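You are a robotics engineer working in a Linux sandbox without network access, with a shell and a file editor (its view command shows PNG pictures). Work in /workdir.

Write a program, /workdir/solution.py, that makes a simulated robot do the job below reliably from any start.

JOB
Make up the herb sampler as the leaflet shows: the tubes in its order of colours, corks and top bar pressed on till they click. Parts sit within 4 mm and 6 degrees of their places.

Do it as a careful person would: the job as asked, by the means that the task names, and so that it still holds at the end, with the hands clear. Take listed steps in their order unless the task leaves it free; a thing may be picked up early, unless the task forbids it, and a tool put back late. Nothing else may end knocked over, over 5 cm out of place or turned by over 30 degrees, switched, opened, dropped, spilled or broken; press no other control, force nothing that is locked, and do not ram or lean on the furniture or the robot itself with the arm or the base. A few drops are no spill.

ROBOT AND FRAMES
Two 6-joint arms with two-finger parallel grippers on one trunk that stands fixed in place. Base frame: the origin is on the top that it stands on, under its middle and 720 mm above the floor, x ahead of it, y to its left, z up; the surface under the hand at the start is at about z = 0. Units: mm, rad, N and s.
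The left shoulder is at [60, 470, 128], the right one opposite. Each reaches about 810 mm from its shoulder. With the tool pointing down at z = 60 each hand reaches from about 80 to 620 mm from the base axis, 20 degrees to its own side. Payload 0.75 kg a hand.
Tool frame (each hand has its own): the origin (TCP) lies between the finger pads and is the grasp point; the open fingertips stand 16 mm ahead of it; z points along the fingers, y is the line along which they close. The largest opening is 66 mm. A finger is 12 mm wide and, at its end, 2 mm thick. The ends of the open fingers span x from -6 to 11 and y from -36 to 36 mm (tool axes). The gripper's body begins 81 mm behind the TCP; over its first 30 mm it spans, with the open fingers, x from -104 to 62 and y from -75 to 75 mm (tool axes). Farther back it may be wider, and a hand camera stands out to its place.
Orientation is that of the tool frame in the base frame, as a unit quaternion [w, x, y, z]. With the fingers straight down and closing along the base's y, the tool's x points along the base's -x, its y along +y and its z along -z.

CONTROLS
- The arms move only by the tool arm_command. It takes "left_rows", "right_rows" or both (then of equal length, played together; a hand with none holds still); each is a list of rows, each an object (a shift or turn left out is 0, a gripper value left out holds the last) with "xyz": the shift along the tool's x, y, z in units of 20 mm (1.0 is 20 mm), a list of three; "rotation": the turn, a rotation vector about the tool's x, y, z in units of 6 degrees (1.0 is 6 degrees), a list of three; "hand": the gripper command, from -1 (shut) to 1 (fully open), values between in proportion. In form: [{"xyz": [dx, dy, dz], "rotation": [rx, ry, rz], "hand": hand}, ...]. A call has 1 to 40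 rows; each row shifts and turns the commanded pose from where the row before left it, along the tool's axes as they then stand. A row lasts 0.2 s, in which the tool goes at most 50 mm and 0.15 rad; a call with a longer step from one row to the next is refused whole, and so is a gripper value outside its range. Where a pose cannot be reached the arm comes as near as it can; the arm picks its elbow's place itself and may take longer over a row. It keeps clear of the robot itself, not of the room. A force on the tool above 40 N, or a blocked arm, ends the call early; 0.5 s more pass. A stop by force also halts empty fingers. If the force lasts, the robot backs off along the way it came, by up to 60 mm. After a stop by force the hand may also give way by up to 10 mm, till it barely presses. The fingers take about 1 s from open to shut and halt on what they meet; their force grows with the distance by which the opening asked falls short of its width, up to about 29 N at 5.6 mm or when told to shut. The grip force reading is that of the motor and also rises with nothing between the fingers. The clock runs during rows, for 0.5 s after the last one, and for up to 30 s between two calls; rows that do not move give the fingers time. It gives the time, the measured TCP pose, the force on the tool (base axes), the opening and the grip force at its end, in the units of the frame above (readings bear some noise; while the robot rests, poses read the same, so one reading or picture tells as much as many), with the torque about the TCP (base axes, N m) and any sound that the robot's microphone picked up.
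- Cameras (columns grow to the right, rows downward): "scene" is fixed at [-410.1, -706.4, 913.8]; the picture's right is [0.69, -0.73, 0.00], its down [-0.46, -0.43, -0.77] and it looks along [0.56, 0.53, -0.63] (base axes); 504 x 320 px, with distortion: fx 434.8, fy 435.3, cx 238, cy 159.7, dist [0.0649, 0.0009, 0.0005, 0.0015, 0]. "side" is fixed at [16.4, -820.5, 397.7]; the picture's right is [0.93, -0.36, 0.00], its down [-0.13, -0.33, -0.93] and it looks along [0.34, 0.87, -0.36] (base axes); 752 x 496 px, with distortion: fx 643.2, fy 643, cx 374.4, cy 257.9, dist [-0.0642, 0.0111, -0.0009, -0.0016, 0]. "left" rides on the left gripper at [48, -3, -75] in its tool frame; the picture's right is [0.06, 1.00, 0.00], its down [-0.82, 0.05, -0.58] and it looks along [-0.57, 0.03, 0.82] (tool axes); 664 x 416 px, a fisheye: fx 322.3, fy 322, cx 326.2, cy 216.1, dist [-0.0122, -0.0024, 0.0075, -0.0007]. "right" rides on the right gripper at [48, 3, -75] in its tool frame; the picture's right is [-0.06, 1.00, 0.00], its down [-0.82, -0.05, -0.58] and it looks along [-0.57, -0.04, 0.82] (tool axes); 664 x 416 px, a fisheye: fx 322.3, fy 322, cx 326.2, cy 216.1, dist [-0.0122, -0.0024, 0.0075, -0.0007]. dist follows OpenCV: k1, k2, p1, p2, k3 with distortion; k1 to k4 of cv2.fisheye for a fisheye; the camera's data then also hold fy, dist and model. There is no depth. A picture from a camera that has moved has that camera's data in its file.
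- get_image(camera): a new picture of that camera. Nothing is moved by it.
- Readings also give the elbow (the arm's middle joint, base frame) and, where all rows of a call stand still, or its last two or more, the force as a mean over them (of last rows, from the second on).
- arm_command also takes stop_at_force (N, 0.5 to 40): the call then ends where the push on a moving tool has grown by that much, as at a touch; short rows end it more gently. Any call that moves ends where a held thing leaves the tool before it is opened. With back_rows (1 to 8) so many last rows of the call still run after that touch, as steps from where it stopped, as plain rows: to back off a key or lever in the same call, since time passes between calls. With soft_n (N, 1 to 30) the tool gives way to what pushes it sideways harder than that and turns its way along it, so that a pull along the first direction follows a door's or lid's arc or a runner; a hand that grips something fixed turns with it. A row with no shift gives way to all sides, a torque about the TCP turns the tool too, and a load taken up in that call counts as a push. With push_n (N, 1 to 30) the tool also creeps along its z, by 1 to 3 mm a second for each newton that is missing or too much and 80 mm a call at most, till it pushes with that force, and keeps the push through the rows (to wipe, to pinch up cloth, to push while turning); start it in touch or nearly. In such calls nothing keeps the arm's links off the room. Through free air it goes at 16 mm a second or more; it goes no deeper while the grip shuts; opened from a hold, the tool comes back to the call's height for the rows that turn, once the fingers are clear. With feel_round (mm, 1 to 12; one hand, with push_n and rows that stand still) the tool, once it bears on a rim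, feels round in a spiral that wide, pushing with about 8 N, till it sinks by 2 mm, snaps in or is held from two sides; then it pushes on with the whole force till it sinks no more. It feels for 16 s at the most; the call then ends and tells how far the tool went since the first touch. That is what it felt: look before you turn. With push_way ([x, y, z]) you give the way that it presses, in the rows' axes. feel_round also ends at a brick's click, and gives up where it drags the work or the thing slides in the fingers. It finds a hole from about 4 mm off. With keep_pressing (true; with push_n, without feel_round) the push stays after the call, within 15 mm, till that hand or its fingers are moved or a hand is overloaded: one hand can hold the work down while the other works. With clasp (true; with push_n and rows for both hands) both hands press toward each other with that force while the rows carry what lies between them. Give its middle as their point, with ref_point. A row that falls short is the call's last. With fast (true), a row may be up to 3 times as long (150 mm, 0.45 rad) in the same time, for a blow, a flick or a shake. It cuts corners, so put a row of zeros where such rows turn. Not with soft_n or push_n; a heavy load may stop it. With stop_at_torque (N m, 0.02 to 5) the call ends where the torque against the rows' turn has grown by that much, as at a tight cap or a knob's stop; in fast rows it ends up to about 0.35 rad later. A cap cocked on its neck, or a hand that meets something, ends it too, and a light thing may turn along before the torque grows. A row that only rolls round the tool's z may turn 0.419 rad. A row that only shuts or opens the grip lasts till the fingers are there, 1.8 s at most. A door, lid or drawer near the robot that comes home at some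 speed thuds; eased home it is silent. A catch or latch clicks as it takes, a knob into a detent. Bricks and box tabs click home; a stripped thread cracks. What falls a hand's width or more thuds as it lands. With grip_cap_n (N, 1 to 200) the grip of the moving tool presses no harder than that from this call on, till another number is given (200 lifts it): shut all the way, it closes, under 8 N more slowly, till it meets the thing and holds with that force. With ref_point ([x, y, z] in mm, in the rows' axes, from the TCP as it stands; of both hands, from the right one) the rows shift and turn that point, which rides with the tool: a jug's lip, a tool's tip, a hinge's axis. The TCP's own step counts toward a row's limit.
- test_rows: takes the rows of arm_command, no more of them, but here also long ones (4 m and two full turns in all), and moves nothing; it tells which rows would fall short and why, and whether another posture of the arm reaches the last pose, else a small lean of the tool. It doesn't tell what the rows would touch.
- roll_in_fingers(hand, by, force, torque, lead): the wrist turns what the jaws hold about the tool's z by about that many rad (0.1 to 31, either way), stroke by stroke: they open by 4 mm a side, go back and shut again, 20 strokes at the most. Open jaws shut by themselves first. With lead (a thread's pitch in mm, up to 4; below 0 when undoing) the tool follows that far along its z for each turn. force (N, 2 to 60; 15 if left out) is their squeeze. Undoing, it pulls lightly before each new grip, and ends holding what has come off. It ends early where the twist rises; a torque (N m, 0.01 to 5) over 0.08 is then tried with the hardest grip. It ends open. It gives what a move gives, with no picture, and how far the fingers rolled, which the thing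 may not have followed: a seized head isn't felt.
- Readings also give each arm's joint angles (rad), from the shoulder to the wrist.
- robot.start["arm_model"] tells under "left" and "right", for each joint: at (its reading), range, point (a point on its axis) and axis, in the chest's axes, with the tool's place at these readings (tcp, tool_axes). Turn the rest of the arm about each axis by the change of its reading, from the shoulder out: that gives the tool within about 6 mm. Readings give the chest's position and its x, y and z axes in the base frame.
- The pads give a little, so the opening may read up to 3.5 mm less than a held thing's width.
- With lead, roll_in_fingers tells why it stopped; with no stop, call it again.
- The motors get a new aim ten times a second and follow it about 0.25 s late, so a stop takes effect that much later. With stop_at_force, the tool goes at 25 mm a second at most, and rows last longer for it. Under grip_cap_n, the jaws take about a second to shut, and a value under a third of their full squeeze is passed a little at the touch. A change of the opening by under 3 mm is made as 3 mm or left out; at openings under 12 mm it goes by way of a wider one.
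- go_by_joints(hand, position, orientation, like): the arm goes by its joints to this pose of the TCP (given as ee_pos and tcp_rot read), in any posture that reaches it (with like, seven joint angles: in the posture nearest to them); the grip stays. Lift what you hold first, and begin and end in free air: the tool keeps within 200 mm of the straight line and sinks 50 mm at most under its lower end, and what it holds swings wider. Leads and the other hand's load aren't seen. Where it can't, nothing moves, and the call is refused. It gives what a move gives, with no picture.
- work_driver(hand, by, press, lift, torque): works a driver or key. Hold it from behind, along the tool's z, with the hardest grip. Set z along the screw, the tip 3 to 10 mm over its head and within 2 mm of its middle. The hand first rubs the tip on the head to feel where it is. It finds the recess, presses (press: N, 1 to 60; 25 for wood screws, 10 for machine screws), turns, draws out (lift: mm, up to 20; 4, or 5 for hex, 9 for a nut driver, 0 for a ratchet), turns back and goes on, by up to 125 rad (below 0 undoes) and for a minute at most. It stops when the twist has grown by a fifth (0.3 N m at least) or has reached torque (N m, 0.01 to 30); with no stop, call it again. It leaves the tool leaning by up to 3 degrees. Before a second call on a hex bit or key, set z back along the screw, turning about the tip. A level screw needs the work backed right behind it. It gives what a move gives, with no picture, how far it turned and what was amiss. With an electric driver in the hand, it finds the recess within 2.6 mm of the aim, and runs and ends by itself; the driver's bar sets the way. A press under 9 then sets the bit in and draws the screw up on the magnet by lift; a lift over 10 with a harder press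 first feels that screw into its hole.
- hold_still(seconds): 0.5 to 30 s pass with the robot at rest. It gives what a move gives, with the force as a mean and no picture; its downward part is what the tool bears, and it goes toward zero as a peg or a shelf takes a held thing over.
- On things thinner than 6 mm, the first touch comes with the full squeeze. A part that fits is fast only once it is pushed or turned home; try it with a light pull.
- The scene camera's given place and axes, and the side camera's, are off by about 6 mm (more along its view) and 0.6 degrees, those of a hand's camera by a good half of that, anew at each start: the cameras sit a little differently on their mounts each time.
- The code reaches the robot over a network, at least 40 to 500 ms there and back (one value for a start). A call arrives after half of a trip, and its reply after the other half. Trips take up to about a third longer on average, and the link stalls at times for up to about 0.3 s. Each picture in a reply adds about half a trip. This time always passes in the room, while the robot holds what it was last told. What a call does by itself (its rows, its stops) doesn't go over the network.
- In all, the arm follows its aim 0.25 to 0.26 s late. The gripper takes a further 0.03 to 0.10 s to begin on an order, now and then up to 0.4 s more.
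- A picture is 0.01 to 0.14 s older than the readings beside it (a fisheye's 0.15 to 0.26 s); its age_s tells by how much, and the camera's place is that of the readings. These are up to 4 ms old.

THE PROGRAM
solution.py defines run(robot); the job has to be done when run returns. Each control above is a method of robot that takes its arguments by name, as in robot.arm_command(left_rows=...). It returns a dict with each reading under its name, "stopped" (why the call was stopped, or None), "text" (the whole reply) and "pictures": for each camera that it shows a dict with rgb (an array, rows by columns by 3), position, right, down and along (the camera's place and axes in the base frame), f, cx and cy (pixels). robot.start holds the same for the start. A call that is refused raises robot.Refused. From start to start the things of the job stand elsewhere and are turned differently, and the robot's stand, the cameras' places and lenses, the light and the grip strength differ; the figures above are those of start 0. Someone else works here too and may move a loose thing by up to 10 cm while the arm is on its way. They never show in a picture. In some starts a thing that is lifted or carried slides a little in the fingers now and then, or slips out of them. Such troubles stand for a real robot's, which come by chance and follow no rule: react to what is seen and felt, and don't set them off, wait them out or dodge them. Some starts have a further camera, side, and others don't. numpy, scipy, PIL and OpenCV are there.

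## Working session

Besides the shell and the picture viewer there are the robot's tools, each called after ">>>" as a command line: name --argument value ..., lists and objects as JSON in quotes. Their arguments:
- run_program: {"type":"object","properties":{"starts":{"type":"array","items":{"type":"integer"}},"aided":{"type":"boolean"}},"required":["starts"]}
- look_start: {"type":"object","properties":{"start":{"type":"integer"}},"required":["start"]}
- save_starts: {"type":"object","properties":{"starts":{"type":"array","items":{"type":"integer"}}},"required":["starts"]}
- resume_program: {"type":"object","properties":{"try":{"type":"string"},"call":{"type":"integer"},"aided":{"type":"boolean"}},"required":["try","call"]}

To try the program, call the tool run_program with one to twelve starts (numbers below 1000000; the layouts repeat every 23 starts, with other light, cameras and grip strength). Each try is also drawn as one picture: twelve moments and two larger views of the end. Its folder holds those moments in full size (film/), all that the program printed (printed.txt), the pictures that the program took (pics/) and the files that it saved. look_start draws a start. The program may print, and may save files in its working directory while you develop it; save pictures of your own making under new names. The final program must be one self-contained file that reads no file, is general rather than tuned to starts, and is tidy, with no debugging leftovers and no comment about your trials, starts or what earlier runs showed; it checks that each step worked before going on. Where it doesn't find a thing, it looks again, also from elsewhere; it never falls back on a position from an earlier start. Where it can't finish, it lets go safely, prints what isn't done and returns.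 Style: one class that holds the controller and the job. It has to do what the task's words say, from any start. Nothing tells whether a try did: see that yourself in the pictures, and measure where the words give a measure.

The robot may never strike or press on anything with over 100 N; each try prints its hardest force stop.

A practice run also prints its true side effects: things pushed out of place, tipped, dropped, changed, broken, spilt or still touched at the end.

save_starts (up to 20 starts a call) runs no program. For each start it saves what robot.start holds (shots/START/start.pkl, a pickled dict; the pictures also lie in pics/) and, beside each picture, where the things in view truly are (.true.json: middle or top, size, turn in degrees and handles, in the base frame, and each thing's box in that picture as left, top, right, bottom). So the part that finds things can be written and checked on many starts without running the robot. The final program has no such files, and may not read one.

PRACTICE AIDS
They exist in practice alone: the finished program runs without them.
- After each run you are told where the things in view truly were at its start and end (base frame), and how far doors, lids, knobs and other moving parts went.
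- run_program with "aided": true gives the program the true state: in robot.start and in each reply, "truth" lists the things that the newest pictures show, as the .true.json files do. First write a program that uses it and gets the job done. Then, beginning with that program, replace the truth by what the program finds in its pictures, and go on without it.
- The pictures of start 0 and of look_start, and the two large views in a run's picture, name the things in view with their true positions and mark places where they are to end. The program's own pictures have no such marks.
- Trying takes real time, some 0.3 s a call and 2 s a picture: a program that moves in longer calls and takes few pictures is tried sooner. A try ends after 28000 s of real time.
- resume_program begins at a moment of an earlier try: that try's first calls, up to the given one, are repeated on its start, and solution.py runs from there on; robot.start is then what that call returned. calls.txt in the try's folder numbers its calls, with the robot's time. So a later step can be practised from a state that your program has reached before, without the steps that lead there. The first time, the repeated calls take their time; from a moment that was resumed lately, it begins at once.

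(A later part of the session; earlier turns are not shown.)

```bash
cd /workdir/dev; cat src/d_ctrl.py src/e_see.py
```

```text
class HerbSampler:
    """The controller of both arms, what they have seen, and the job."""

    def __init__(self, robot):
        self.robot = robot
        self.reading = robot.start
        self.left, self.right = self.make_arm("left", 1, 0), self.make_arm("right", -1, 12)
        # Per arm six joint offsets and six of the camera's mount; then the stand's x, y and yaw.
        self.state = np.zeros(27)
        self.state[[2, 14, 26]] = 0.014, 0.014, np.pi / 2
        per_arm = [0.012, 0.008, 0.01, 0.025, 0.025, 0.05, 3, 3, 5, 0.005, 0.005, 0.005]
        self.doubt = spread(*per_arm, *per_arm, 100, 100, 1)
        self.random = np.random.default_rng(0)
        self.parts, self.places, self.fixtures, self.span, self.plate, self.lost = [], [], {}, (0, 0), 0, None
        self.clicked, self.stand_lost, self.stand_sure, self.recent, self.setbacks = False, True, False, None, 0
        self.margin = BODY_MARGIN

    # ------------------------------------------------------------ moving

    def make_arm(self, name, side, first):
        start = self.robot.start
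        model, chest = start["arm_model"][name], np.array(start["chest position"], float)
        axes = Rotation.from_matrix(np.transpose(model["tool_axes"])).as_matrix()
        arm = SimpleNamespace(
            name=name, side=side, offsets=slice(first, first + 6),
            mounting=slice(first + 6, first + 12), at=np.array(model["at"])[JOINTS],
            limits=np.array(model["range"])[JOINTS].T, axes=unit(np.array(model["axis"])[JOINTS]),
            points=np.array(model["point"])[JOINTS] + chest,
            tool=make_pose(chest + model["tcp"], axes), aim=None, trim=np.zeros((2, 6)),
            mount=None, grey=None, load=None)
        arm.wrist, arm.limits[1, 2] = apply(inverse(arm.tool), arm.points[4]), ELBOW_FOLD
        return arm

    def call(self, control, **arguments):
        """Uses one of the robot's controls, listens for a click and minds what the hands hold."""
        try:
            self.reading = control(**arguments)
        except self.robot.Refused as refusal:
            raise Trouble(f"the robot refuses: {refusal}") from refusal
        self.clicked |= "snap" in self.reading["text"]
        for arm in (self.left, self.right):
            if arm.load and self.opening(arm) < arm.load.width - 7:
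                name, arm.load, self.lost = arm.load.kind.name, None, self.pose(arm)[:3, 3]
                raise Trouble(f"the {name} has slipped out of the fingers")
        if self.reading.get("stopped"):
            raise Trouble(self.reading["stopped"])

    def read_pose(self, arm):
        w, *xyz = self.reading[arm.name + "_tcp_rot"]
        return make_pose(self.reading[arm.name + "_ee_pos"], Rotation.from_quat([*xyz, w]).as_matrix())

    def opening(self, arm):
        return self.reading[arm.name + "_opening"]

    def joints(self, arm):
        """The true joint angles: those of the read pose plus the calibrated offsets."""
        coarse = np.array(self.reading[arm.name + "_joint angles"])[JOINTS]
        fine = solve_joints(arm, self.read_pose(arm), coarse)
        return (coarse if fine is None else fine) + self.state[arm.offsets]

    def pose(self, arm):
        return forward(arm, self.joints(arm))[0]

    def anchor(self, arm):
        """Makes the arm's aim known again, by ordering it to where it is."""
        here = self.read_pose(arm)
        middle, _ = friction_band(arm, here)
        aim = forward(arm, self.joints(arm) - self.state[arm.offsets] + middle)[0]
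        *xyz, w = Rotation.from_matrix(aim[:3, :3]).as_quat()
        arm.aim = aim
        self.call(self.robot.go_by_joints, hand=arm.name, position=aim[:3, 3].tolist(),
                  orientation=[float(v) for v in (w, *xyz)], like=self.reading[arm.name + "_joint angles"])

    def send(self, arm, aims, opening=None):
        """Plays a chain of aims as rows."""
        rows = []
        for aim in aims:
            step = gap(aim, arm.aim)
            parts = int(max(np.linalg.norm(step[:3]) / 49, np.linalg.norm(step[3:]) / 0.149)) + 1
            for _ in range(parts):
                local = step.reshape(2, 3) @ arm.aim[:3, :3] / parts
                rows.append({"xyz": (local[0] / 20).tolist(),
                             "rotation": (np.degrees(local[1]) / 6).tolist()})
                arm.aim = nudge(arm.aim, step / parts)
        if opening is not None:
            rows[0]["hand"] = 2 * opening / FULL_OPENING - 1
        for first in range(0, len(rows), 40):
            self.call(self.robot.arm_command, **{arm.name + "_rows": rows[first:first + 40]})

    def move(self, arm, *goals, speed=32.0, opening=None, free=True):
        """Goes through the goals in straight lines, each joint's aim led across its friction band."""
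        first = self.joints(arm)
        poses = [pose for leg in zip((self.pose(arm), *goals), goals) for pose in trace(arm, *leg, speed)]
        angles = follow(arm, poses, first)
        if angles is None:
            raise NoWay(f"the {arm.name} arm does not reach {goals[-1][:3, 3].round()}")
        aims, way, turning_point = [], np.zeros(6), first
        for pose, q in zip(poses, angles):
            way = np.where(abs(q - turning_point) > 6e-4, np.sign(q - turning_point), way)
            turning_point = np.where(way * (q - turning_point) > 0, q, turning_point)
            middle, half = friction_band(arm, pose)
            lead = way * half + np.where(way > 0, arm.trim[1], np.where(way < 0, arm.trim[0], 0))
            aims.append(forward(arm, q - self.state[arm.offsets] + middle + lead)[0])
        rest = forward(arm, q - self.state[arm.offsets] + middle + arm.trim.mean(0))[0]
        self.send(arm, aims + [aims[-1], rest], opening)
        if free:
            miss = np.clip(q - self.joints(arm), -0.006, 0.006)
            arm.trim = np.clip(arm.trim + 0.3 * miss * [way < 0, way > 0], -0.012, 0.012)

    def aimed(self, arm):
        """The joint angles to which the motors are pulling."""
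        return solve_joints(arm, arm.aim, self.joints(arm)) + self.state[arm.offsets]

    def lead(self, arm, *angles):
        """Aims the motors at each set of joint angles in turn, and waits for the last."""
        aims = [forward(arm, q - self.state[arm.offsets])[0] for q in angles]
        self.send(arm, aims + aims[-1:])

    def miss(self, arm, point, goal):
        """What a point of the tool lacks of where the goal pose has it, in x, y, z, and the tool in yaw."""
        here = self.pose(arm)
        return np.r_[apply(goal, point) - apply(here, point), gap(goal, here)[5]]

    def fine_step(self, arm, point, change):
        """The turns of the shoulder and the light wrist joints that make this change of x, y, z and yaw."""
        here, jacobian = forward(arm, self.joints(arm))
        link, step = lever(here[:3, 3], apply(here, point)) @ jacobian, np.zeros(6)
        step[FINE_JOINTS] = np.linalg.solve(link[[0, 1, 2, 5]][:, FINE_JOINTS], change)
        return step

    def ease(self, arm, point, goal):
        """Takes a point of the tool a short way. Friction holds the waist and elbow, so it does not wander."""
        miss, (middle, half) = self.miss(arm, point, goal), friction_band(arm, goal)
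        miss[2] *= abs(miss[2]) > 1.0
        rest, down = self.joints(arm) + middle + arm.trim.mean(0), -np.sign(miss[2])
        aim = np.clip(self.aimed(arm), rest - half - SURPLUS, rest + half + SURPLUS)
        aim[1] += down * max(0, half[1] - down * (aim - rest)[1])
        rows = int(np.linalg.norm(miss) / 2) + 2
        self.lead(arm, *np.linspace(aim, aim + self.fine_step(arm, point, miss), rows)[1:])

    def settle(self, arm, point, goal, within):
        for _ in range(6):
            miss = self.miss(arm, point, goal)
            if np.hypot(*miss[:2]) < within and abs(miss[2]) < 2 and abs(miss[3]) < within / 100:
                return
            self.ease(arm, point, goal)

    def wring(self, arm, point, angle):
        """Twists the tool to and fro about the upright through a point of it, and keeps pushing as it did."""
        aim, step = self.aimed(arm), self.fine_step(arm, point, (0, 0, 0, angle))
        self.lead(arm, *(aim + part * step for part in (1, 0, -1, 0) * 2))

    def set_opening(self, arm, opening):
        self.send(arm, [arm.aim], opening)

    def lower(self, arm, most):
        """Sinks until something bears the hand up, by `most` at the most."""
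        goal = self.pose(arm)
        for _ in range(int(most / 6)):
            goal = shifted(goal, -6 * UP)
            self.move(arm, goal, speed=4, free=False)
            if self.pose(arm)[2, 3] - goal[2, 3] > 4.5:
                return

    def press(self, arm, point, floor):
        """Bears straight down with a point of the tool, harder and harder, until it clicks or passes `floor`.

        Each soft joint is led as far as the force bends it, and the shoulder across its friction too.
        """
        here, jacobian = forward(arm, self.joints(arm))
        give = -(lever(here[:3, 3], apply(here, point)) @ jacobian)[2] / STIFFNESS
        middle, half = friction_band(arm, here)
        free, drift = self.aimed(arm), np.zeros(4)
        for force in PRESSES:
            free += self.fine_step(arm, point, drift * (1, 1, 0, 0))
            free[1] = (self.joints(arm) + middle + half + arm.trim[1])[1]
            self.lead(arm, *np.linspace(self.aimed(arm), free + force * give, 4)[1:])
            drift = self.miss(arm, point, here)
            if self.clicked or np.hypot(*drift[:2]) > 6 or apply(self.pose(arm), point)[2] < floor:
                break
        free[1] -= 2 * half[1]
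        self.lead(arm, *np.linspace(free + force * give, free, 4))

    # ------------------------------------------------------------ seeing

    def mount(self, arm):
        step = self.state[arm.mounting].reshape(2, 3) @ arm.mount[:3, :3].T
        return nudge(arm.mount, step.ravel())

    def look(self, arm):
        """A picture from the arm's camera, taken at rest."""
        self.call(self.robot.hold_still, seconds=0.5)
        picture = self.robot.get_image(camera=arm.name)["pictures"][arm.name]
        if arm.mount is None:
            axes = Rotation.from_matrix(np.c_[picture["right"], picture["down"], picture["along"]])
            arm.mount = inverse(self.read_pose(arm)) @ make_pose(picture["position"], axes.as_matrix())
        return self.make_view(arm, picture)

    def make_view(self, arm, picture):
        lens = SimpleNamespace(centre=np.array([picture["cx"], picture["cy"]]),
                               focal=np.array([picture["f"], picture["fy"]]),
                               bend=np.r_[picture["dist"][3::-1], 1.0])
        rgb = np.asarray(picture["rgb"], np.float32)
        view = SimpleNamespace(arm=arm, lens=lens, q=self.joints(arm) - self.state[arm.offsets],
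                               opening=self.opening(arm), rgb=rgb)
        view.smooth = cv2.GaussianBlur(np.sqrt(rgb / 255), (0, 0), 0.7)
        view.grain = max(0.008, 3.0 * float(np.median(abs(np.diff(view.smooth, axis=1)))))
        self.place(view)
        self.mask_fingers(view)
        self.balance(view)
        return view

    def balance(self, view):
        """Adds hue, saturation and lightness, measured against the grey of the table."""
        arm, soft = view.arm, cv2.GaussianBlur(view.rgb, (0, 0), 1.0) + 6
        spots = np.log(soft[::3, ::3][view.clear[::3, ::3] > 0])
        spots = spots[spots.sum(1) > np.percentile(spots.sum(1), 30)]
        casts, grey = spots - spots.mean(1, keepdims=True), np.full(3, 5.0) if arm.grey is None else arm.grey
        for radius in (0.25, 0.16, 0.08, 0.05) if arm.grey is None else (0.07, 0.05):
            near = spots[np.linalg.norm(casts - (grey - grey.mean()), axis=1) < radius]
            grey = np.median(near, axis=0) if len(near) > 200 else grey
        arm.grey = grey if arm.grey is None else arm.grey
        red, green, blue = (soft / np.exp(grey)).astype(np.float32).transpose(2, 0, 1)
        view.light = np.maximum(np.maximum(red, green), blue)
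        view.colour = np.dstack([red - (green + blue) / 2, 0.866 * (green - blue)]) / view.light[..., None]
        view.hue = np.degrees(np.arctan2(view.colour[..., 1], view.colour[..., 0]))
        view.saturation, view.glare = np.linalg.norm(view.colour, axis=2), soft[..., 0] > 250

    def place(self, view):
        """Sets where the picture was taken from, by the present calibration."""
        view.tool, view.jacobian = forward(view.arm, view.q + self.state[view.arm.offsets])
        view.pose = view.tool @ self.mount(view.arm)

    def mask_fingers(self, view):
        height, width = view.rgb.shape[:2]
        rows, columns = np.mgrid[:height, :width]
        clear = np.hypot(columns - view.lens.centre[0], rows - view.lens.centre[1]) < 1.02 * view.lens.focal[0]
        clear = clear.astype(np.float32)
        for side in (1, -1):
            corners = (FINGER_BORDER + (0, view.opening / 2, 0)) * (1, side, 1)
            points = np.vstack([line(a, b, 8)[:, :3] for a, b in zip(corners, corners[1:])])
            pixels = pixels_of(view, apply(view.tool, points))
            pixels = np.vstack([pixels, (pixels[-1, 0], 2 * height), (pixels[0, 0], 2 * height)])
            cv2.fillPoly(clear, [pixels.round().astype(np.int32)], 0)
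        clear[[0, -1]] = clear[:, [0, -1]] = 0
        view.clear = cv2.erode(clear, np.ones((7, 7), np.uint8))

    def learn(self, view, guess, found, link, extra):
        """Updates the calibration from a fit whose step from `guess` is link @ state + noise."""
        prior = link @ self.doubt @ link.T + extra
        gain = self.doubt @ link.T @ np.linalg.inv(prior)
        self.state = self.state + gain @ gap(found.pose, guess)
        self.place(view)
        return self.doubt - gain @ (prior - found.doubt) @ gain.T

    def link(self, view, guess, rides=False):
        """How a thing at `guess` would seem to move for an error in each calibrated value."""
        link = np.zeros((6, len(self.state)))
        link[:, view.arm.mounting] = -lever(view.pose[:3, 3], guess[:3, 3]) @ np.kron(np.eye(2), view.pose[:3, :3])
        if not rides:
            link[:, view.arm.offsets] = -lever(view.tool[:3, 3], guess[:3, 3]) @ view.jacobian
        return link

    def calibrate_mount(self, views):
        """Finds how the camera sits on the hand, from the fingers, which stand out in a blend of pictures."""
        view = SimpleNamespace(**vars(views[-1]))
        view.smooth, view.clear = np.mean([each.smooth for each in views], axis=0), np.ones_like(view.clear)
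        self.place(view)
        outline = finger_outline(view.opening)
        points, _, normals = in_picture(view, view.tool, outline)
        shifts = np.mgrid[-9:10, -9:10, -16:17:1.5].reshape(3, -1).T
        pixels, grey = project(view.lens, points - shifts[:, None]), view.smooth.sum(2)
        contrast = sample(grey, pixels - 3 * normals) - sample(grey, pixels + 3 * normals)
        shift = shifts[np.clip(contrast, -0.4, 0.4).sum(1).argmax()]
        link, extra = self.link(view, view.tool, rides=True), spread(0.3, 0.1, 0.3, 0.002, 0.002, 0.002)
        found = fit(view, lambda eye: outline, view.tool, link @ self.doubt @ link.T + extra,
                    (4, 3, 2), start=shifted(view.tool, -view.pose[:3, :3] @ shift), noise=0.5)
        if found.share > 0.8:
            self.doubt = self.learn(view, view.tool, found, link, extra)
            for each in views:
                self.place(each)
                self.mask_fingers(each)
        return found.share > 0.8

    def stand(self):
        """The stand's pose; its x points to the robot's left."""
        return level_pose(*self.state[24:26], 0, self.state[26])

    def rods(self):
        """What may hide parts of the stand: the things in it, and those in the hands."""
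        things = [(arm.load.kind, self.pose(arm) @ arm.load.held) for arm in (self.left, self.right) if arm.load]
        return [(*apply(pose, kind.balls[[0, -1], :3] * (1, 0, 1)), kind.shadow) for kind, pose in things + self.fitted()]

    def fitted(self):
        """Kind and pose of each part that has been put in its place."""
        return [(place.kind, self.stand() @ place.seat) for place in self.places if place.filled]

    def expect_stand(self, view):
        """How errors in the calibrated values would seem to move the stand, and the covariance of that."""
        self.place(view)
        link = self.link(view, self.stand())
        link[[0, 1, 5], 24:] = np.eye(3)
        return link, link @ self.doubt @ link.T + STAND_PLAY

    def track_stand(self, view, tries=3, start=None):
        """Fits the stand near where it is believed to be and learns from it; the fit, or None."""
        self.doubt[24:, 24:] += spread(0.3, 0.3, 0.001)
        before, rods = self.state.copy(), self.rods()
        for final in (False, True):
            guess, (link, prior) = self.stand(), self.expect_stand(view)
            found = fit(view, stand_outline, guess, prior, (4, 3, 2), rods, start, noise=1.5)
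            for attempt in range(0 if final else tries):
                if found.share > 0.8:
                    break
                step = (attempt > 0) * self.random.normal(size=6) * (6, 6, 5, 0.03, 0.03, 0.02)
                other = fit(view, stand_outline, guess, prior, (14, 10, 7, 4, 3, 2), rods, nudge(guess, step), noise=1.5)
                found = other if other.hits > found.hits else found
            expected = np.linalg.norm(gap(found.pose, guess) * [1, 1, 1, 150, 150, 150]) < 4
            if found.share < 0.62 or found.hits < (15 if expected and not final else 40):
                self.state = before
                self.place(view)
                return None
            seen = inverse(view.pose) @ found.pose
            doubt = self.learn(view, guess, found, link, STAND_PLAY)
            start = view.pose @ seen
            if final or expected:
                self.doubt = doubt
                return found

    def teak(self, view):
        """+1 where the picture shows the colour of teak, -1 where it does not, 0 where hidden."""
        teak = (view.hue > 13) & (view.hue < 33 + 12 * view.glare) & (view.saturation > 0.28) & (view.light > 0.4)
        return (2 * teak.astype(np.float32) - 1) * view.clear

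    def free_stand(self, pose):
        """Takes the stand to be somewhere about this pose, whatever was known of it."""
        self.state[24:] = *pose[:2, 3], self.state[26] + wrapped(2 * (heading(pose[:3, 0]) - self.state[26])) / 2
        self.doubt[24:], self.doubt[:, 24:] = 0, 0
        self.doubt[24:, 24:] = spread(30, 30, 0.2)

    def find_stand(self, view):
        """Searches the whole picture for the stand, which may have been moved; the fit, or None."""
        self.place(view)
        points, pixels = top_view(view, STAND_TOP, *TABLE, 4)
        (length, width), rim = STAND_HALF, 14
        patches = [(0, 0, length + rim, width + rim, -0.7), (0, 0, length, width, 1), (0, 0, 120, 10, 0)]
        score, index, yaw = best_placing(sample(self.teak(view), pixels), patches, np.radians(np.arange(0, 180, 3)), 4)
        before = self.state.copy(), self.doubt.copy()
        for near in [level_pose(*points[index][:2], 0, yaw)] * int(score > 0.25) + [self.stand()]:
            self.free_stand(near)
            found = self.track_stand(view, 25)
            seen = inverse(view.pose) @ self.stand()
            self.state, self.doubt = (part.copy() for part in before)
            _, prior = self.expect_stand(view)
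            if found and found.share > 0.7 and found.hits > 70:
                step = gap(view.pose @ seen, self.stand())
                if step @ np.linalg.solve(prior, step) > 30:
                    self.free_stand(view.pose @ seen)
                return self.track_stand(view, 0, view.pose @ seen)
        return None
```

```bash
cd /workdir/dev; cat src/f_find.py src/g_plan.py
```

```text
    # ------------------------------------------------------------ finding the loose parts

    def search(self, view, shape, guess, prior, tries, rods=(), enough=0.85):
        """The best of several fits that start at random within the prior."""
        best = fit(view, shape, guess, prior, (5, 3, 2), rods)
        for step in self.random.multivariate_normal(np.zeros(6), prior, tries):
            if best.share > enough:
                break
            other = fit(view, shape, guess, prior, (9, 6, 4, 3, 2), rods, nudge(guess, 0.7 * step))
            best = other if other.hits > best.hits else best
        return best

    def off_the_stand(self, view):
        """1 where the picture shows neither the fingers nor the stand and what it holds."""
        free = view.clear.copy()
        for pose, half, rounding in self.stand_solids():
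            corners = np.mgrid[-1:2:2, -1:2:2, -1:2:2].reshape(3, -1).T * (half + (rounding + 2, rounding + 2, 1))
            for piece in np.linspace(-0.8, 0.8, 5):
                points = corners * (0.2, 1, 1) + (piece * corners[-1, 0], 0, 0)
                pixels = np.clip(pixels_of(view, apply(pose, points)), -2000, 2000).astype(np.int32)
                cv2.fillConvexPoly(free, cv2.convexHull(pixels), 0)
        return free

    def stand_solids(self):
        stand = self.stand()
        solids = [(stand @ level_pose(0, 0, STAND_TOP / 2), np.r_[STAND_HALF, STAND_TOP / 2], 0.0)]
        solids += [(stand @ level_pose(x, 0, PEG_TOP / 2), PEG_TOP / 2 * UP, POST_RADIUS) for x in (-POST_X, POST_X)]
        return solids + [solid_of(*part) for part in self.fitted()]

    def sleeve_colour(self, view, feet, axis=UP, across=(-8, 0, 8), heights=(49, 64, 79)):
        """The colours on the near side of the sleeves of tubes with their feet at these points."""
        side = unit(np.cross(axis, view.pose[:3, 3] - feet))
        near = np.cross(side, axis)
        spots = [feet + z * axis + y * side + np.sqrt(max(0, SLEEVE_RADIUS ** 2 - y * y)) * near
                 for z in heights for y in across]
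        return np.array([sample(view.colour * view.free[..., None], pixels_of(view, spot)) for spot in spots])

    def tube_colour(self, view, pose):
        colours = self.sleeve_colour(view, pose[None, :3, 3], pose[:3, 2])[:, 0]
        return np.median(colours[colours.any(1)], axis=0) if colours.any() else np.zeros(2)

    def find_tubes(self, view):
        """The upright tubes that this picture shows outside the stand."""
        view.free = self.off_the_stand(view)
        feet = top_view(view, TRAY_FLOOR, *TABLE, 3)[0]
        inside = self.sleeve_colour(view, feet)
        hue = unit(inside.mean(0))
        around = self.sleeve_colour(view, feet, across=(-18, 18), heights=(64,))
        herb = sample(view.colour, pixels_of(view, feet + HERB_TOP * UP))
        score = np.sort((inside * hue).sum(-1), 0)[2:7].mean(0)
        score = np.minimum(score, 0.6 * score + (herb * hue).sum(-1)) - np.maximum((around * hue).sum(-1), 0).mean(0)
        tubes = []
        for index in peaks(cv2.GaussianBlur(score, (0, 0), 0.8), 7, 0.1, 16):
            found = self.search(view, tube_outline, make_pose(feet[index]),
                                spread(5, 5, 4, 0.01, 0.01, 0.001), 8, self.rods())
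            colour = self.tube_colour(view, found.pose)
            if found.share > 0.74 and found.hits > 30 and np.linalg.norm(colour) > 0.18:
                tubes.append(SimpleNamespace(kind=TUBE, colour=colour, **vars(found)))
        return tubes

    def cork_colour(self, view):
        """+1 where the picture shows the colour of cork, -1 where it does not, 0 where hidden."""
        pale = (abs(view.hue - 40) < 12) & (view.saturation > 0.2) & (view.saturation < 0.6) & (view.light > 0.5)
        glaring = view.glare & (abs(view.hue - 50) < 20) & (view.saturation > 0.06)
        return (2 * (pale | glaring).astype(np.float32) - 1) * self.off_the_stand(view)

    def fit_cork(self, view, spot, doubt):
        """Tries every way in which a cork can rest near `spot`, and returns the best fit."""
        fits = []
        for tilt in CORK_TILTS:
            lying = 1 < tilt < 2
            for toward in np.radians(np.arange(0, 360, 20) if lying else np.zeros(5)):
                guess = resting(CORK, spot, TRAY_FLOOR / 2, tilt, toward)
                prior = play(guess, make_pose(middle_of(CORK, guess)), doubt, doubt, 4, 0.03, 0.03, 0.3 if lying else 0.001)
                start = shifted(guess, self.random.normal(size=3) * (0 if lying else 2))
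                fits.append(fit(view, cork_outline, guess, prior, (7, 5, 3, 2), self.rods(), start))
        return max(fits, key=merit)

    def find_corks(self, view):
        """The corks that this picture shows outside the stand."""
        points, pixels = top_view(view, 15, *TABLE, 2)
        radius = np.hypot(*np.mgrid[-12:13, -12:13]) * 2
        disc, rim = radius < 9.5, abs(radius - 22) < 2
        score = cv2.filter2D(sample(self.cork_colour(view), pixels), -1, disc / disc.sum() - rim / rim.sum())
        corks = []
        score *= np.linalg.norm(points - view.pose[:3, 3], axis=2) < 420
        score *= distance_to(points + 25 * UP, [*self.fixtures.values()]) > 10
        for index in peaks(cv2.GaussianBlur(score, (0, 0), 1.5), 11, 1.1, 10):
            found = self.fit_cork(view, points[index], 3)
            if found.share > 0.76 and found.hits > 30:
                corks.append(SimpleNamespace(kind=CORK, **vars(found)))
        return corks

    def find_bars(self, view):
        """The top bar, if this picture shows it on the table."""
        points, pixels = top_view(view, BAR_HEIGHT, *TABLE, 3)
        (length, width), rim = BAR_HALF, 18
        patches = [(0, 0, length + 24, width + rim, -0.8), (0, 0, length + 3, width + 7, 0), (0, 0, length, width - 3, 1)]
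        score, index, yaw = best_placing(sample(self.teak(view) * self.off_the_stand(view), pixels), patches,
                                         np.radians(np.arange(0, 180, 2)), 3)
        found = self.search(view, bar_outline, level_pose(*points[index][:2], 0, yaw),
                            spread(8, 8, 1, 0.004, 0.004, 0.04), 15, self.rods())
        return [SimpleNamespace(kind=BAR, **vars(found))] if score > 0.7 and found.share > 0.75 and found.hits > 50 else []

    def plate_side(self, view):
        """+1 or -1 for the side, along the stand's y, that bears the label plate; 0 if that is unclear."""
        side = np.sign(apply(inverse(self.stand()), view.pose[:3, 3])[1])
        face = apply(self.stand(), [(x, side * STAND_HALF[1], z) for x in range(-90, 91, 6) for z in (17, 21, 25)])
        pixels, outward = pixels_of(view, face), side * self.stand()[:3, 1]
        seen = (sample(view.clear, pixels) > 0.9) & (unit(view.pose[:3, 3] - face) @ outward > 0.25)
        teak = np.mean(sample(self.teak(view), pixels[seen])) if seen.sum() > 40 else 0
        return -side * np.sign(teak) * (abs(teak) > 0.4)

    def read_leaflet(self, view, tubes):
        """The tubes in the order of the leaflet's finished picture, from its left; None if unseen."""
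        maps, spots, free = [], [], self.off_the_stand(view)
        for tube in tubes:
            off = np.degrees(wrapped(np.radians(view.hue) - heading(tube.colour)))
            shows = np.clip(view.saturation, 0, 0.6) * np.exp(-(off / 16) ** 4) * free
            shows = cv2.GaussianBlur(shows.astype(np.float32), (0, 0), 2.0)
            maps.append(cv2.dilate(shows, np.ones((3, 3))))
            spots += [index[::-1] for index in peaks(cv2.GaussianBlur(shows, (0, 0), 2.5), 11, 0.12, 25)]
        best, order = 0.24, None
        for ends in product(*(on_level(view, np.reshape(spots, (-1, 2)), z) for z in LEAFLET_ROW[:, 2])):
            if 70 < np.linalg.norm(ends[0] - ends[1]) < 105 and unit(ends[0] - ends[1])[1] > 0.7:
                row = pixels_of(view, np.linspace(*ends, 6))
                table = np.transpose([sample(shows, row) for shows in maps])
                match = linear_sum_assignment(np.log(table + 0.01), maximize=True)
                score = (table[match].min() + table[match].mean()) / 2
                if table[match].min() > 0.12 and score > best:
                    best, order, found = score, [tubes[k] for k in match[1]], np.array(ends)
        if order:
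            axes = turn((heading(found[0] - found[1]) - heading(LEAFLET_ROW[0] - LEAFLET_ROW[1])) * UP)
            sheet = make_pose((found - LEAFLET_ROW @ axes.T).mean(0), axes @ turn((0, -LEAFLET_SLOPE, 0)))
            half = np.array([LEAFLET_LENGTH / 2, LEAFLET_WIDTH / 2, 30])
            self.fixtures["leaflet"] = sheet @ make_pose(half * (1, 0, -1)), half, 0.0
        return order

    def note_block(self, tubes):
        """The tubes stand in a block, along its length."""
        feet = np.array([tube.pose[:2, 3] for tube in tubes])
        yaw = heading(np.linalg.svd(feet - feet.mean(0))[2][0])
        self.fixtures["block"] = level_pose(*feet.mean(0), BLOCK_HALF[2], yaw), BLOCK_HALF, 0.0

    def note(self, view, kind):
        """Adds the parts of this kind that the picture shows to those known."""
        finder = self.find_tubes if kind is TUBE else self.find_corks if kind is CORK else self.find_bars
        for part in sorted(finder(view), key=lambda part: part.share):
            same = [known for known in self.loose(kind) if kind is BAR
                    or np.linalg.norm(middle_of(kind, known.pose) - middle_of(kind, part.pose)) < 22
                    or kind is TUBE and hue_gap(known.colour, part.colour) < 0.14]
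            self.forget(*same)
            self.parts.append(part)
            across = apply(part.pose, kind.balls[:, :3])[:, 1]
            self.span = min(self.span[0], across.min() - 40), max(self.span[1], across.max() + 40)

    def loose(self, kind):
        return [part for part in self.parts if part.kind is kind]

    def forget(self, *parts):
        self.parts = [known for known in self.parts if all(known is not part for part in parts)]

    def locate(self, view, part):
        """Measures a part anew from close by; False if it is not there."""
        kind, middle = part.kind, middle_of(part.kind, part.pose)
        slide = 2.5 if lean_of(view.tool) > 0.5 else 5
        tip, yaw = (0.012, 0.001) if self.long_way(part) is None else (0.012, 0.04) if kind is BAR else (slide ** 2 / 600, slide / 35)
        prior = play(part.pose, make_pose(middle), slide, slide, 0.8 * slide, tip, tip, yaw)
        found = self.search(view, kind.outline, part.pose, prior, 30, self.rods())
        if kind is CORK and found.share < 0.85 and slide > 3:
            found = max(found, self.fit_cork(view, middle, slide), key=merit)
        if found.share < 0.7 or found.hits < 25:
            return False
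        part.pose = found.pose
        return True

    def measure(self, view, place):
        """The pose of the part that the picture shows in a place of the stand, or None."""
        kind, seat, view.free = place.kind, self.stand() @ place.seat, view.clear
        for scale in (1, 3):
            prior = spread(*scale * np.array([1.5, 1.5, 3, 0.03, 0.03 if kind is CORK else 0.015, 0.005]))
            found = self.search(view, kind.outline, seat, prior, 15, enough=0.75)
            if found.share > (0.55 if scale == 1 else 0.75) and found.hits > 20:
                if kind is not TUBE or self.belongs(self.tube_colour(view, found.pose)) is place:
                    return found.pose
        return None

    def belongs(self, colour):
        """The place for a tube of this colour; None for a colour that is too faint."""
        places = [place for place in self.places if place.kind is TUBE and np.linalg.norm(colour) > 0.18]
        return min(places, key=lambda place: hue_gap(colour, place.colour), default=None)

    def check_load(self, view, arm):
        """Measures how a part sits in the arm's fingers; False if it is not seen there.

        The other hand's camera is only trusted with what the holding hand's own sees badly. A tilted
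        cork has much the outline of a straight one, so that is only considered after a setback.
        """
        part, tool, best = arm.load, self.pose(arm), None
        guess, pads = tool @ part.held, tool @ make_pose(PAD)
        side, yaw = (0.6, 0.015) if view.arm is arm else (0.15, 0.0005)
        changes = [(1.5, 0.03, 0.0), (6, 0.035, 0.58)] + [(6, 0.15, 0.75)] * (part.kind is not CORK or self.setbacks > 0)
        for slide, swing, least in changes:
            prior = play(guess, pads, slide, side, 1.3 * slide, 0.015, swing, yaw)
            found = self.search(view, part.kind.outline, guess, prior, int(4 * slide), enough=0.75)
            best = found if best is None or found.hits > 1.25 * best.hits and found.share > least else best
            if best.share > 0.78:
                break
        if best.share > 0.55:
            part.held = inverse(tool) @ best.pose
        return best.share > 0.55
    # ------------------------------------------------------------ planning

    def other(self, arm):
        return self.right if arm is self.left else self.left

    def solids(self, without=None):
        """All that stands on the table, and the clutter that there may be beyond the outermost parts."""
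        solids = [(level_pose(*POLE[0], 0), 900 * UP, POLE[1]), *self.fixtures.values(), *self.stand_solids()]
        solids += [(level_pose(400, y + side * 500, 0), np.array([500, 500, CLUTTER_HEIGHT]), 0.0)
                   for y, side in zip(self.span, (-1, 1))]
        return solids + [solid_of(part.kind, part.pose) for part in self.parts if part is not without]

    def route(self, arm, start, goal, balls, solids, thorough=False):
        """The corners of the shortest of some ways over and in front of things that keeps clear; or None."""
        ends, front = np.array([start[:3, 3], goal[:3, 3]]), self.stand()[:3, 1]
        tight = room([start, goal], balls, solids, BODY_MARGIN) - 1.5

        def clear(corners, margin):
            poses = np.array([pose for leg in zip(corners, corners[1:]) for pose in trace(arm, *leg, 9, False)])
            need = np.minimum(margin, (tight + 0.1 * np.linalg.norm(poses[:, None, :3, 3] - ends, axis=2)).min(1))
            return (room(poses, balls, solids, BODY_MARGIN) > need).all() and follow(arm, poses, wrist=0.25)

        def ways_out(pose, margin, chance):
            home = unit((arm.points[1] - pose[:3, 3]) * (1, 1, 0))
            ways = [[pose] + [shifted(pose, up * UP)] * (up > 0) + [shifted(pose, up * UP + out)] * int(out.any())
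                    for up, out in product((0, 40, 90, 140), (0 * front, 70 * front, 130 * front, 90 * home + 30 * UP))]
            for way in self.random.choice(len(ways), chance):
                step = self.random.normal((0, 0, 60, 0, 0, 0), (70, 70, 50, 0.3, 0.3, 0.6))
                ways.append(ways[way][:2] + [nudge(ways[way][:2][-1], step)])
            return [way for way in ways if len(way) == 1 or clear(way, margin)]

        def length(pair):
            way = pair[0] + pair[1][::-1]
            return sum(np.linalg.norm(gap(*leg)[:3]) + 25 for leg in zip(way, way[1:]))

        if clear([start, goal], 15):
            return [goal]
        for margin, chance in ((15, 0), (10, 0), (6, 0), (6, 150))[:4 if thorough else 3]:
            for out, into in sorted(product(ways_out(start, margin, chance), ways_out(goal, margin, chance)), key=length)[:600]:
                if clear([out[-1], into[-1]], margin):
                    return out[1:] + into[::-1]
        return None

    def travel(self, arm, goal, opening=None):
        """Goes to a pose without touching anything, with the hand or with what it holds."""
        balls, load = hand_balls(max(self.opening(arm), opening or 0)), arm.load
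        if load:
            balls = np.vstack([balls, np.c_[apply(load.held, load.kind.balls[:, :3]), load.kind.balls[:, 3]]])
        beside, its_load = self.pose(self.other(arm)), self.other(arm).load
        solids = self.solids() + [(beside @ make_pose((-20, 0, -115)), np.array([85, 76, 130]), 0.0)]
        solids += [solid_of(its_load.kind, beside @ its_load.held)] if its_load else []
        here, aside = self.pose(arm), shifted(lookout(arm, PARKING), 20 * UP)
        for thorough, stops in product((False, True), ([goal], [aside, goal])):
            if room(stops, balls, solids, 0).min() > 1 and follow(arm, [goal], wrist=0.25):
                legs = [self.route(arm, *leg, balls, solids, thorough) for leg in zip([here, aside], stops)]
                if all(legs):
                    return self.move(arm, *chain(*legs), opening=opening)
        raise NoWay(f"the {arm.name} arm finds no free way to {goal[:3, 3].round()}")

    def choose(self, arm, tools, opening, solids, rise, steepest, leeway=0):
        """Cost and index of the best tool pose that can be reached, left along the tool and risen from.

        With a leeway of 1 it goes a little further than a plan may. After setbacks chance has a say,
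        so that the same thing is not tried again and again.
        """
        chains = [[tool, backed(tool, 25), backed(tool, 50), shifted(tool, rise * UP)] for tool in tools]
        fair = [k for k, tool in enumerate(tools) if abs(lean_of(tool)) < steepest + 0.08 * leeway
                and abs(twist(arm, tool)) < 1.9 + 0.15 * leeway
                and max(stretch(arm, pose) for pose in chains[k]) < WRIST_REACH - 10 + 6 * leeway]
        spaces = room([chains[k] for k in fair], hand_balls(opening), solids, self.margin).min(1) if fair else ()
        options = []
        for k, space in zip(fair, spaces):
            cost = ((lean_of(tools[k]) - 0.2) / 0.25) ** 2 + (twist(arm, tools[k]) / 0.8) ** 2
            cost += 60 * abs(tools[k][2, 1]) + max(0, 12 - space) ** 2 / 6 + max(0, stretch(arm, chains[k][-1]) - 550) / 20
            options += [(cost + self.random.uniform(0, 2 * self.setbacks), k)] if space > 2.5 - 1.5 * leeway else []
        for cost, k in sorted(options):
            if follow(arm, chains[k], wrist=0.35 - 0.05 * leeway):
                return cost, k
        return None

    def grip(self, part, facing, lean, roll=0.0):
        """The tool pose that takes hold of a part, and how the part then sits in the tool."""
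        point, axes = apply(part.pose, part.kind.grip * UP), tool_axes(facing, lean)
        point -= (point - middle_of(part.kind, part.pose)) @ axes[:, 1] * axes[:, 1]
        tips = hand_balls(0)[:2]
        floor = TRAY_FLOOR if part.kind is CORK and tilt_of(part.pose) < 2.6 else 2.0
        point[2] = max(point[2], floor - ((tips[:, :3] - PAD) @ axes[2] - tips[:, 3]).min() + 14 * abs(roll))
        held = inverse(make_pose(point - axes @ PAD, axes)) @ part.pose
        if part.kind is not BAR:
            held = held @ level_pose(0, 0, 0, heading(held[1, :3]) - np.pi / 2)
        axes = tool_axes(facing, lean, roll)
        return make_pose(point - axes @ PAD, axes), held

    def long_way(self, part):
        """The heading across which a part has to be gripped; None if any will do."""
        axis = part.pose[:3, 0 if part.kind is BAR else 2]
        return heading(axis) if abs(axis[2]) < 0.8 else None

    def plan(self, part, targets, rise, steepest, without):
        """The best arm and grip with which to take a part to one of the target poses, or None."""
        plans, solids, kind, along = [], self.solids(without), part.kind, self.long_way(part)
        for arm, lean in product((self.left, self.right), LEANS):
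            ahead = heading(part.pose[:3, 3] - arm.points[1])
            ways_round = (0, 180, 90, 270) if kind is CORK else (0, 180)
            groups = [ahead + np.radians(np.arange(-90, 91, 15))] if along is None else along + np.radians(ways_round)[:, None]
            for facings in groups:
                ways = list(product(facings, [lean], [0.0] if along is None else ROLLS))
                tools, helds = zip(*(self.grip(part, *way) for way in ways))
                end = self.choose(arm, [target @ inverse(helds[0]) for target in targets],
                                  kind.width + LET_GO, solids, rise, steepest)
                start = end and self.choose(arm, tools, kind.width + TAKE, solids, LIFT, STEEPEST)
                if start:
                    way = ways[start[1]]
                    plans.append(SimpleNamespace(cost=start[0] + end[0], arm=arm, way=way, stops=(
                        backed(tools[start[1]], 50), shifted(targets[end[1]] @ inverse(helds[0]), rise * UP))))
        for plan in sorted(plans, key=lambda plan: plan.cost)[:4]:
            if all(self.route(plan.arm, lookout(plan.arm, PARKING), stop, hand_balls(kind.width), solids) for stop in plan.stops):
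                return plan
        return None

    def free_spots(self, without=None):
        """Places on the table in front of the stand with room around them, those between the arms first."""
        grid = np.mgrid[170:291:15, -330:331:30, 10:11].reshape(3, -1).T.astype(float)
        grid = grid[distance_to(grid, self.solids(without)) > 48]
        spots = []
        for spot in sorted(grid, key=lambda spot: np.linalg.norm(spot - (220, -20, 0)) + 300 * (spot[0] > 250)):
            spots += [spot] if all(np.linalg.norm(spot - taken) > 55 for taken in spots) else []
        return spots

    def plan_stopover(self, part, targets):
        """A plan to set a part down so that it can go on from there, and the poses to set it in.

        A cork is stood up, best where the hand for its place can get it. Failing that, and for a
        fallen tube, it is first laid the handy way round.
        """
        def plan_from(pose, *ends):
            return self.plan(SimpleNamespace(kind=kind, pose=pose), *ends, without=part)

        kind, spots, options = part.kind, self.free_spots(part), []
        onward = [(targets, kind.rise, kind.steepest)]
        if kind is CORK:
            stands = [spins(resting(kind, spot, 0)) for spot in spots]
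            for standing in stands:
                plan = self.plan(part, standing, LIFT, STEEPEST, part)
                then = plan and plan_from(standing[0], *onward[0])
                if then or plan and tilt_of(part.pose) > 0.5:
                    options.append((plan.cost + (then.cost if then else 25), plan, standing))
            onward = [(list(chain(*stands[:8])), LIFT, STEEPEST)]
        for spot in spots[:0 if options or kind is BAR else 10]:
            for toward in np.radians(np.arange(0, 360, 45)):
                lying = spins(resting(kind, spot, 0, np.pi / 2, toward))
                plan = self.plan(part, lying, LIFT, STEEPEST, part)
                then = plan and plan_from(lying[0], *onward[0])
                options += [(plan.cost + then.cost, plan, lying)] if then else []
            if len(options) > 3:
                break
        return min(options, key=lambda option: option[0], default=(0, None, None))[1:]
```

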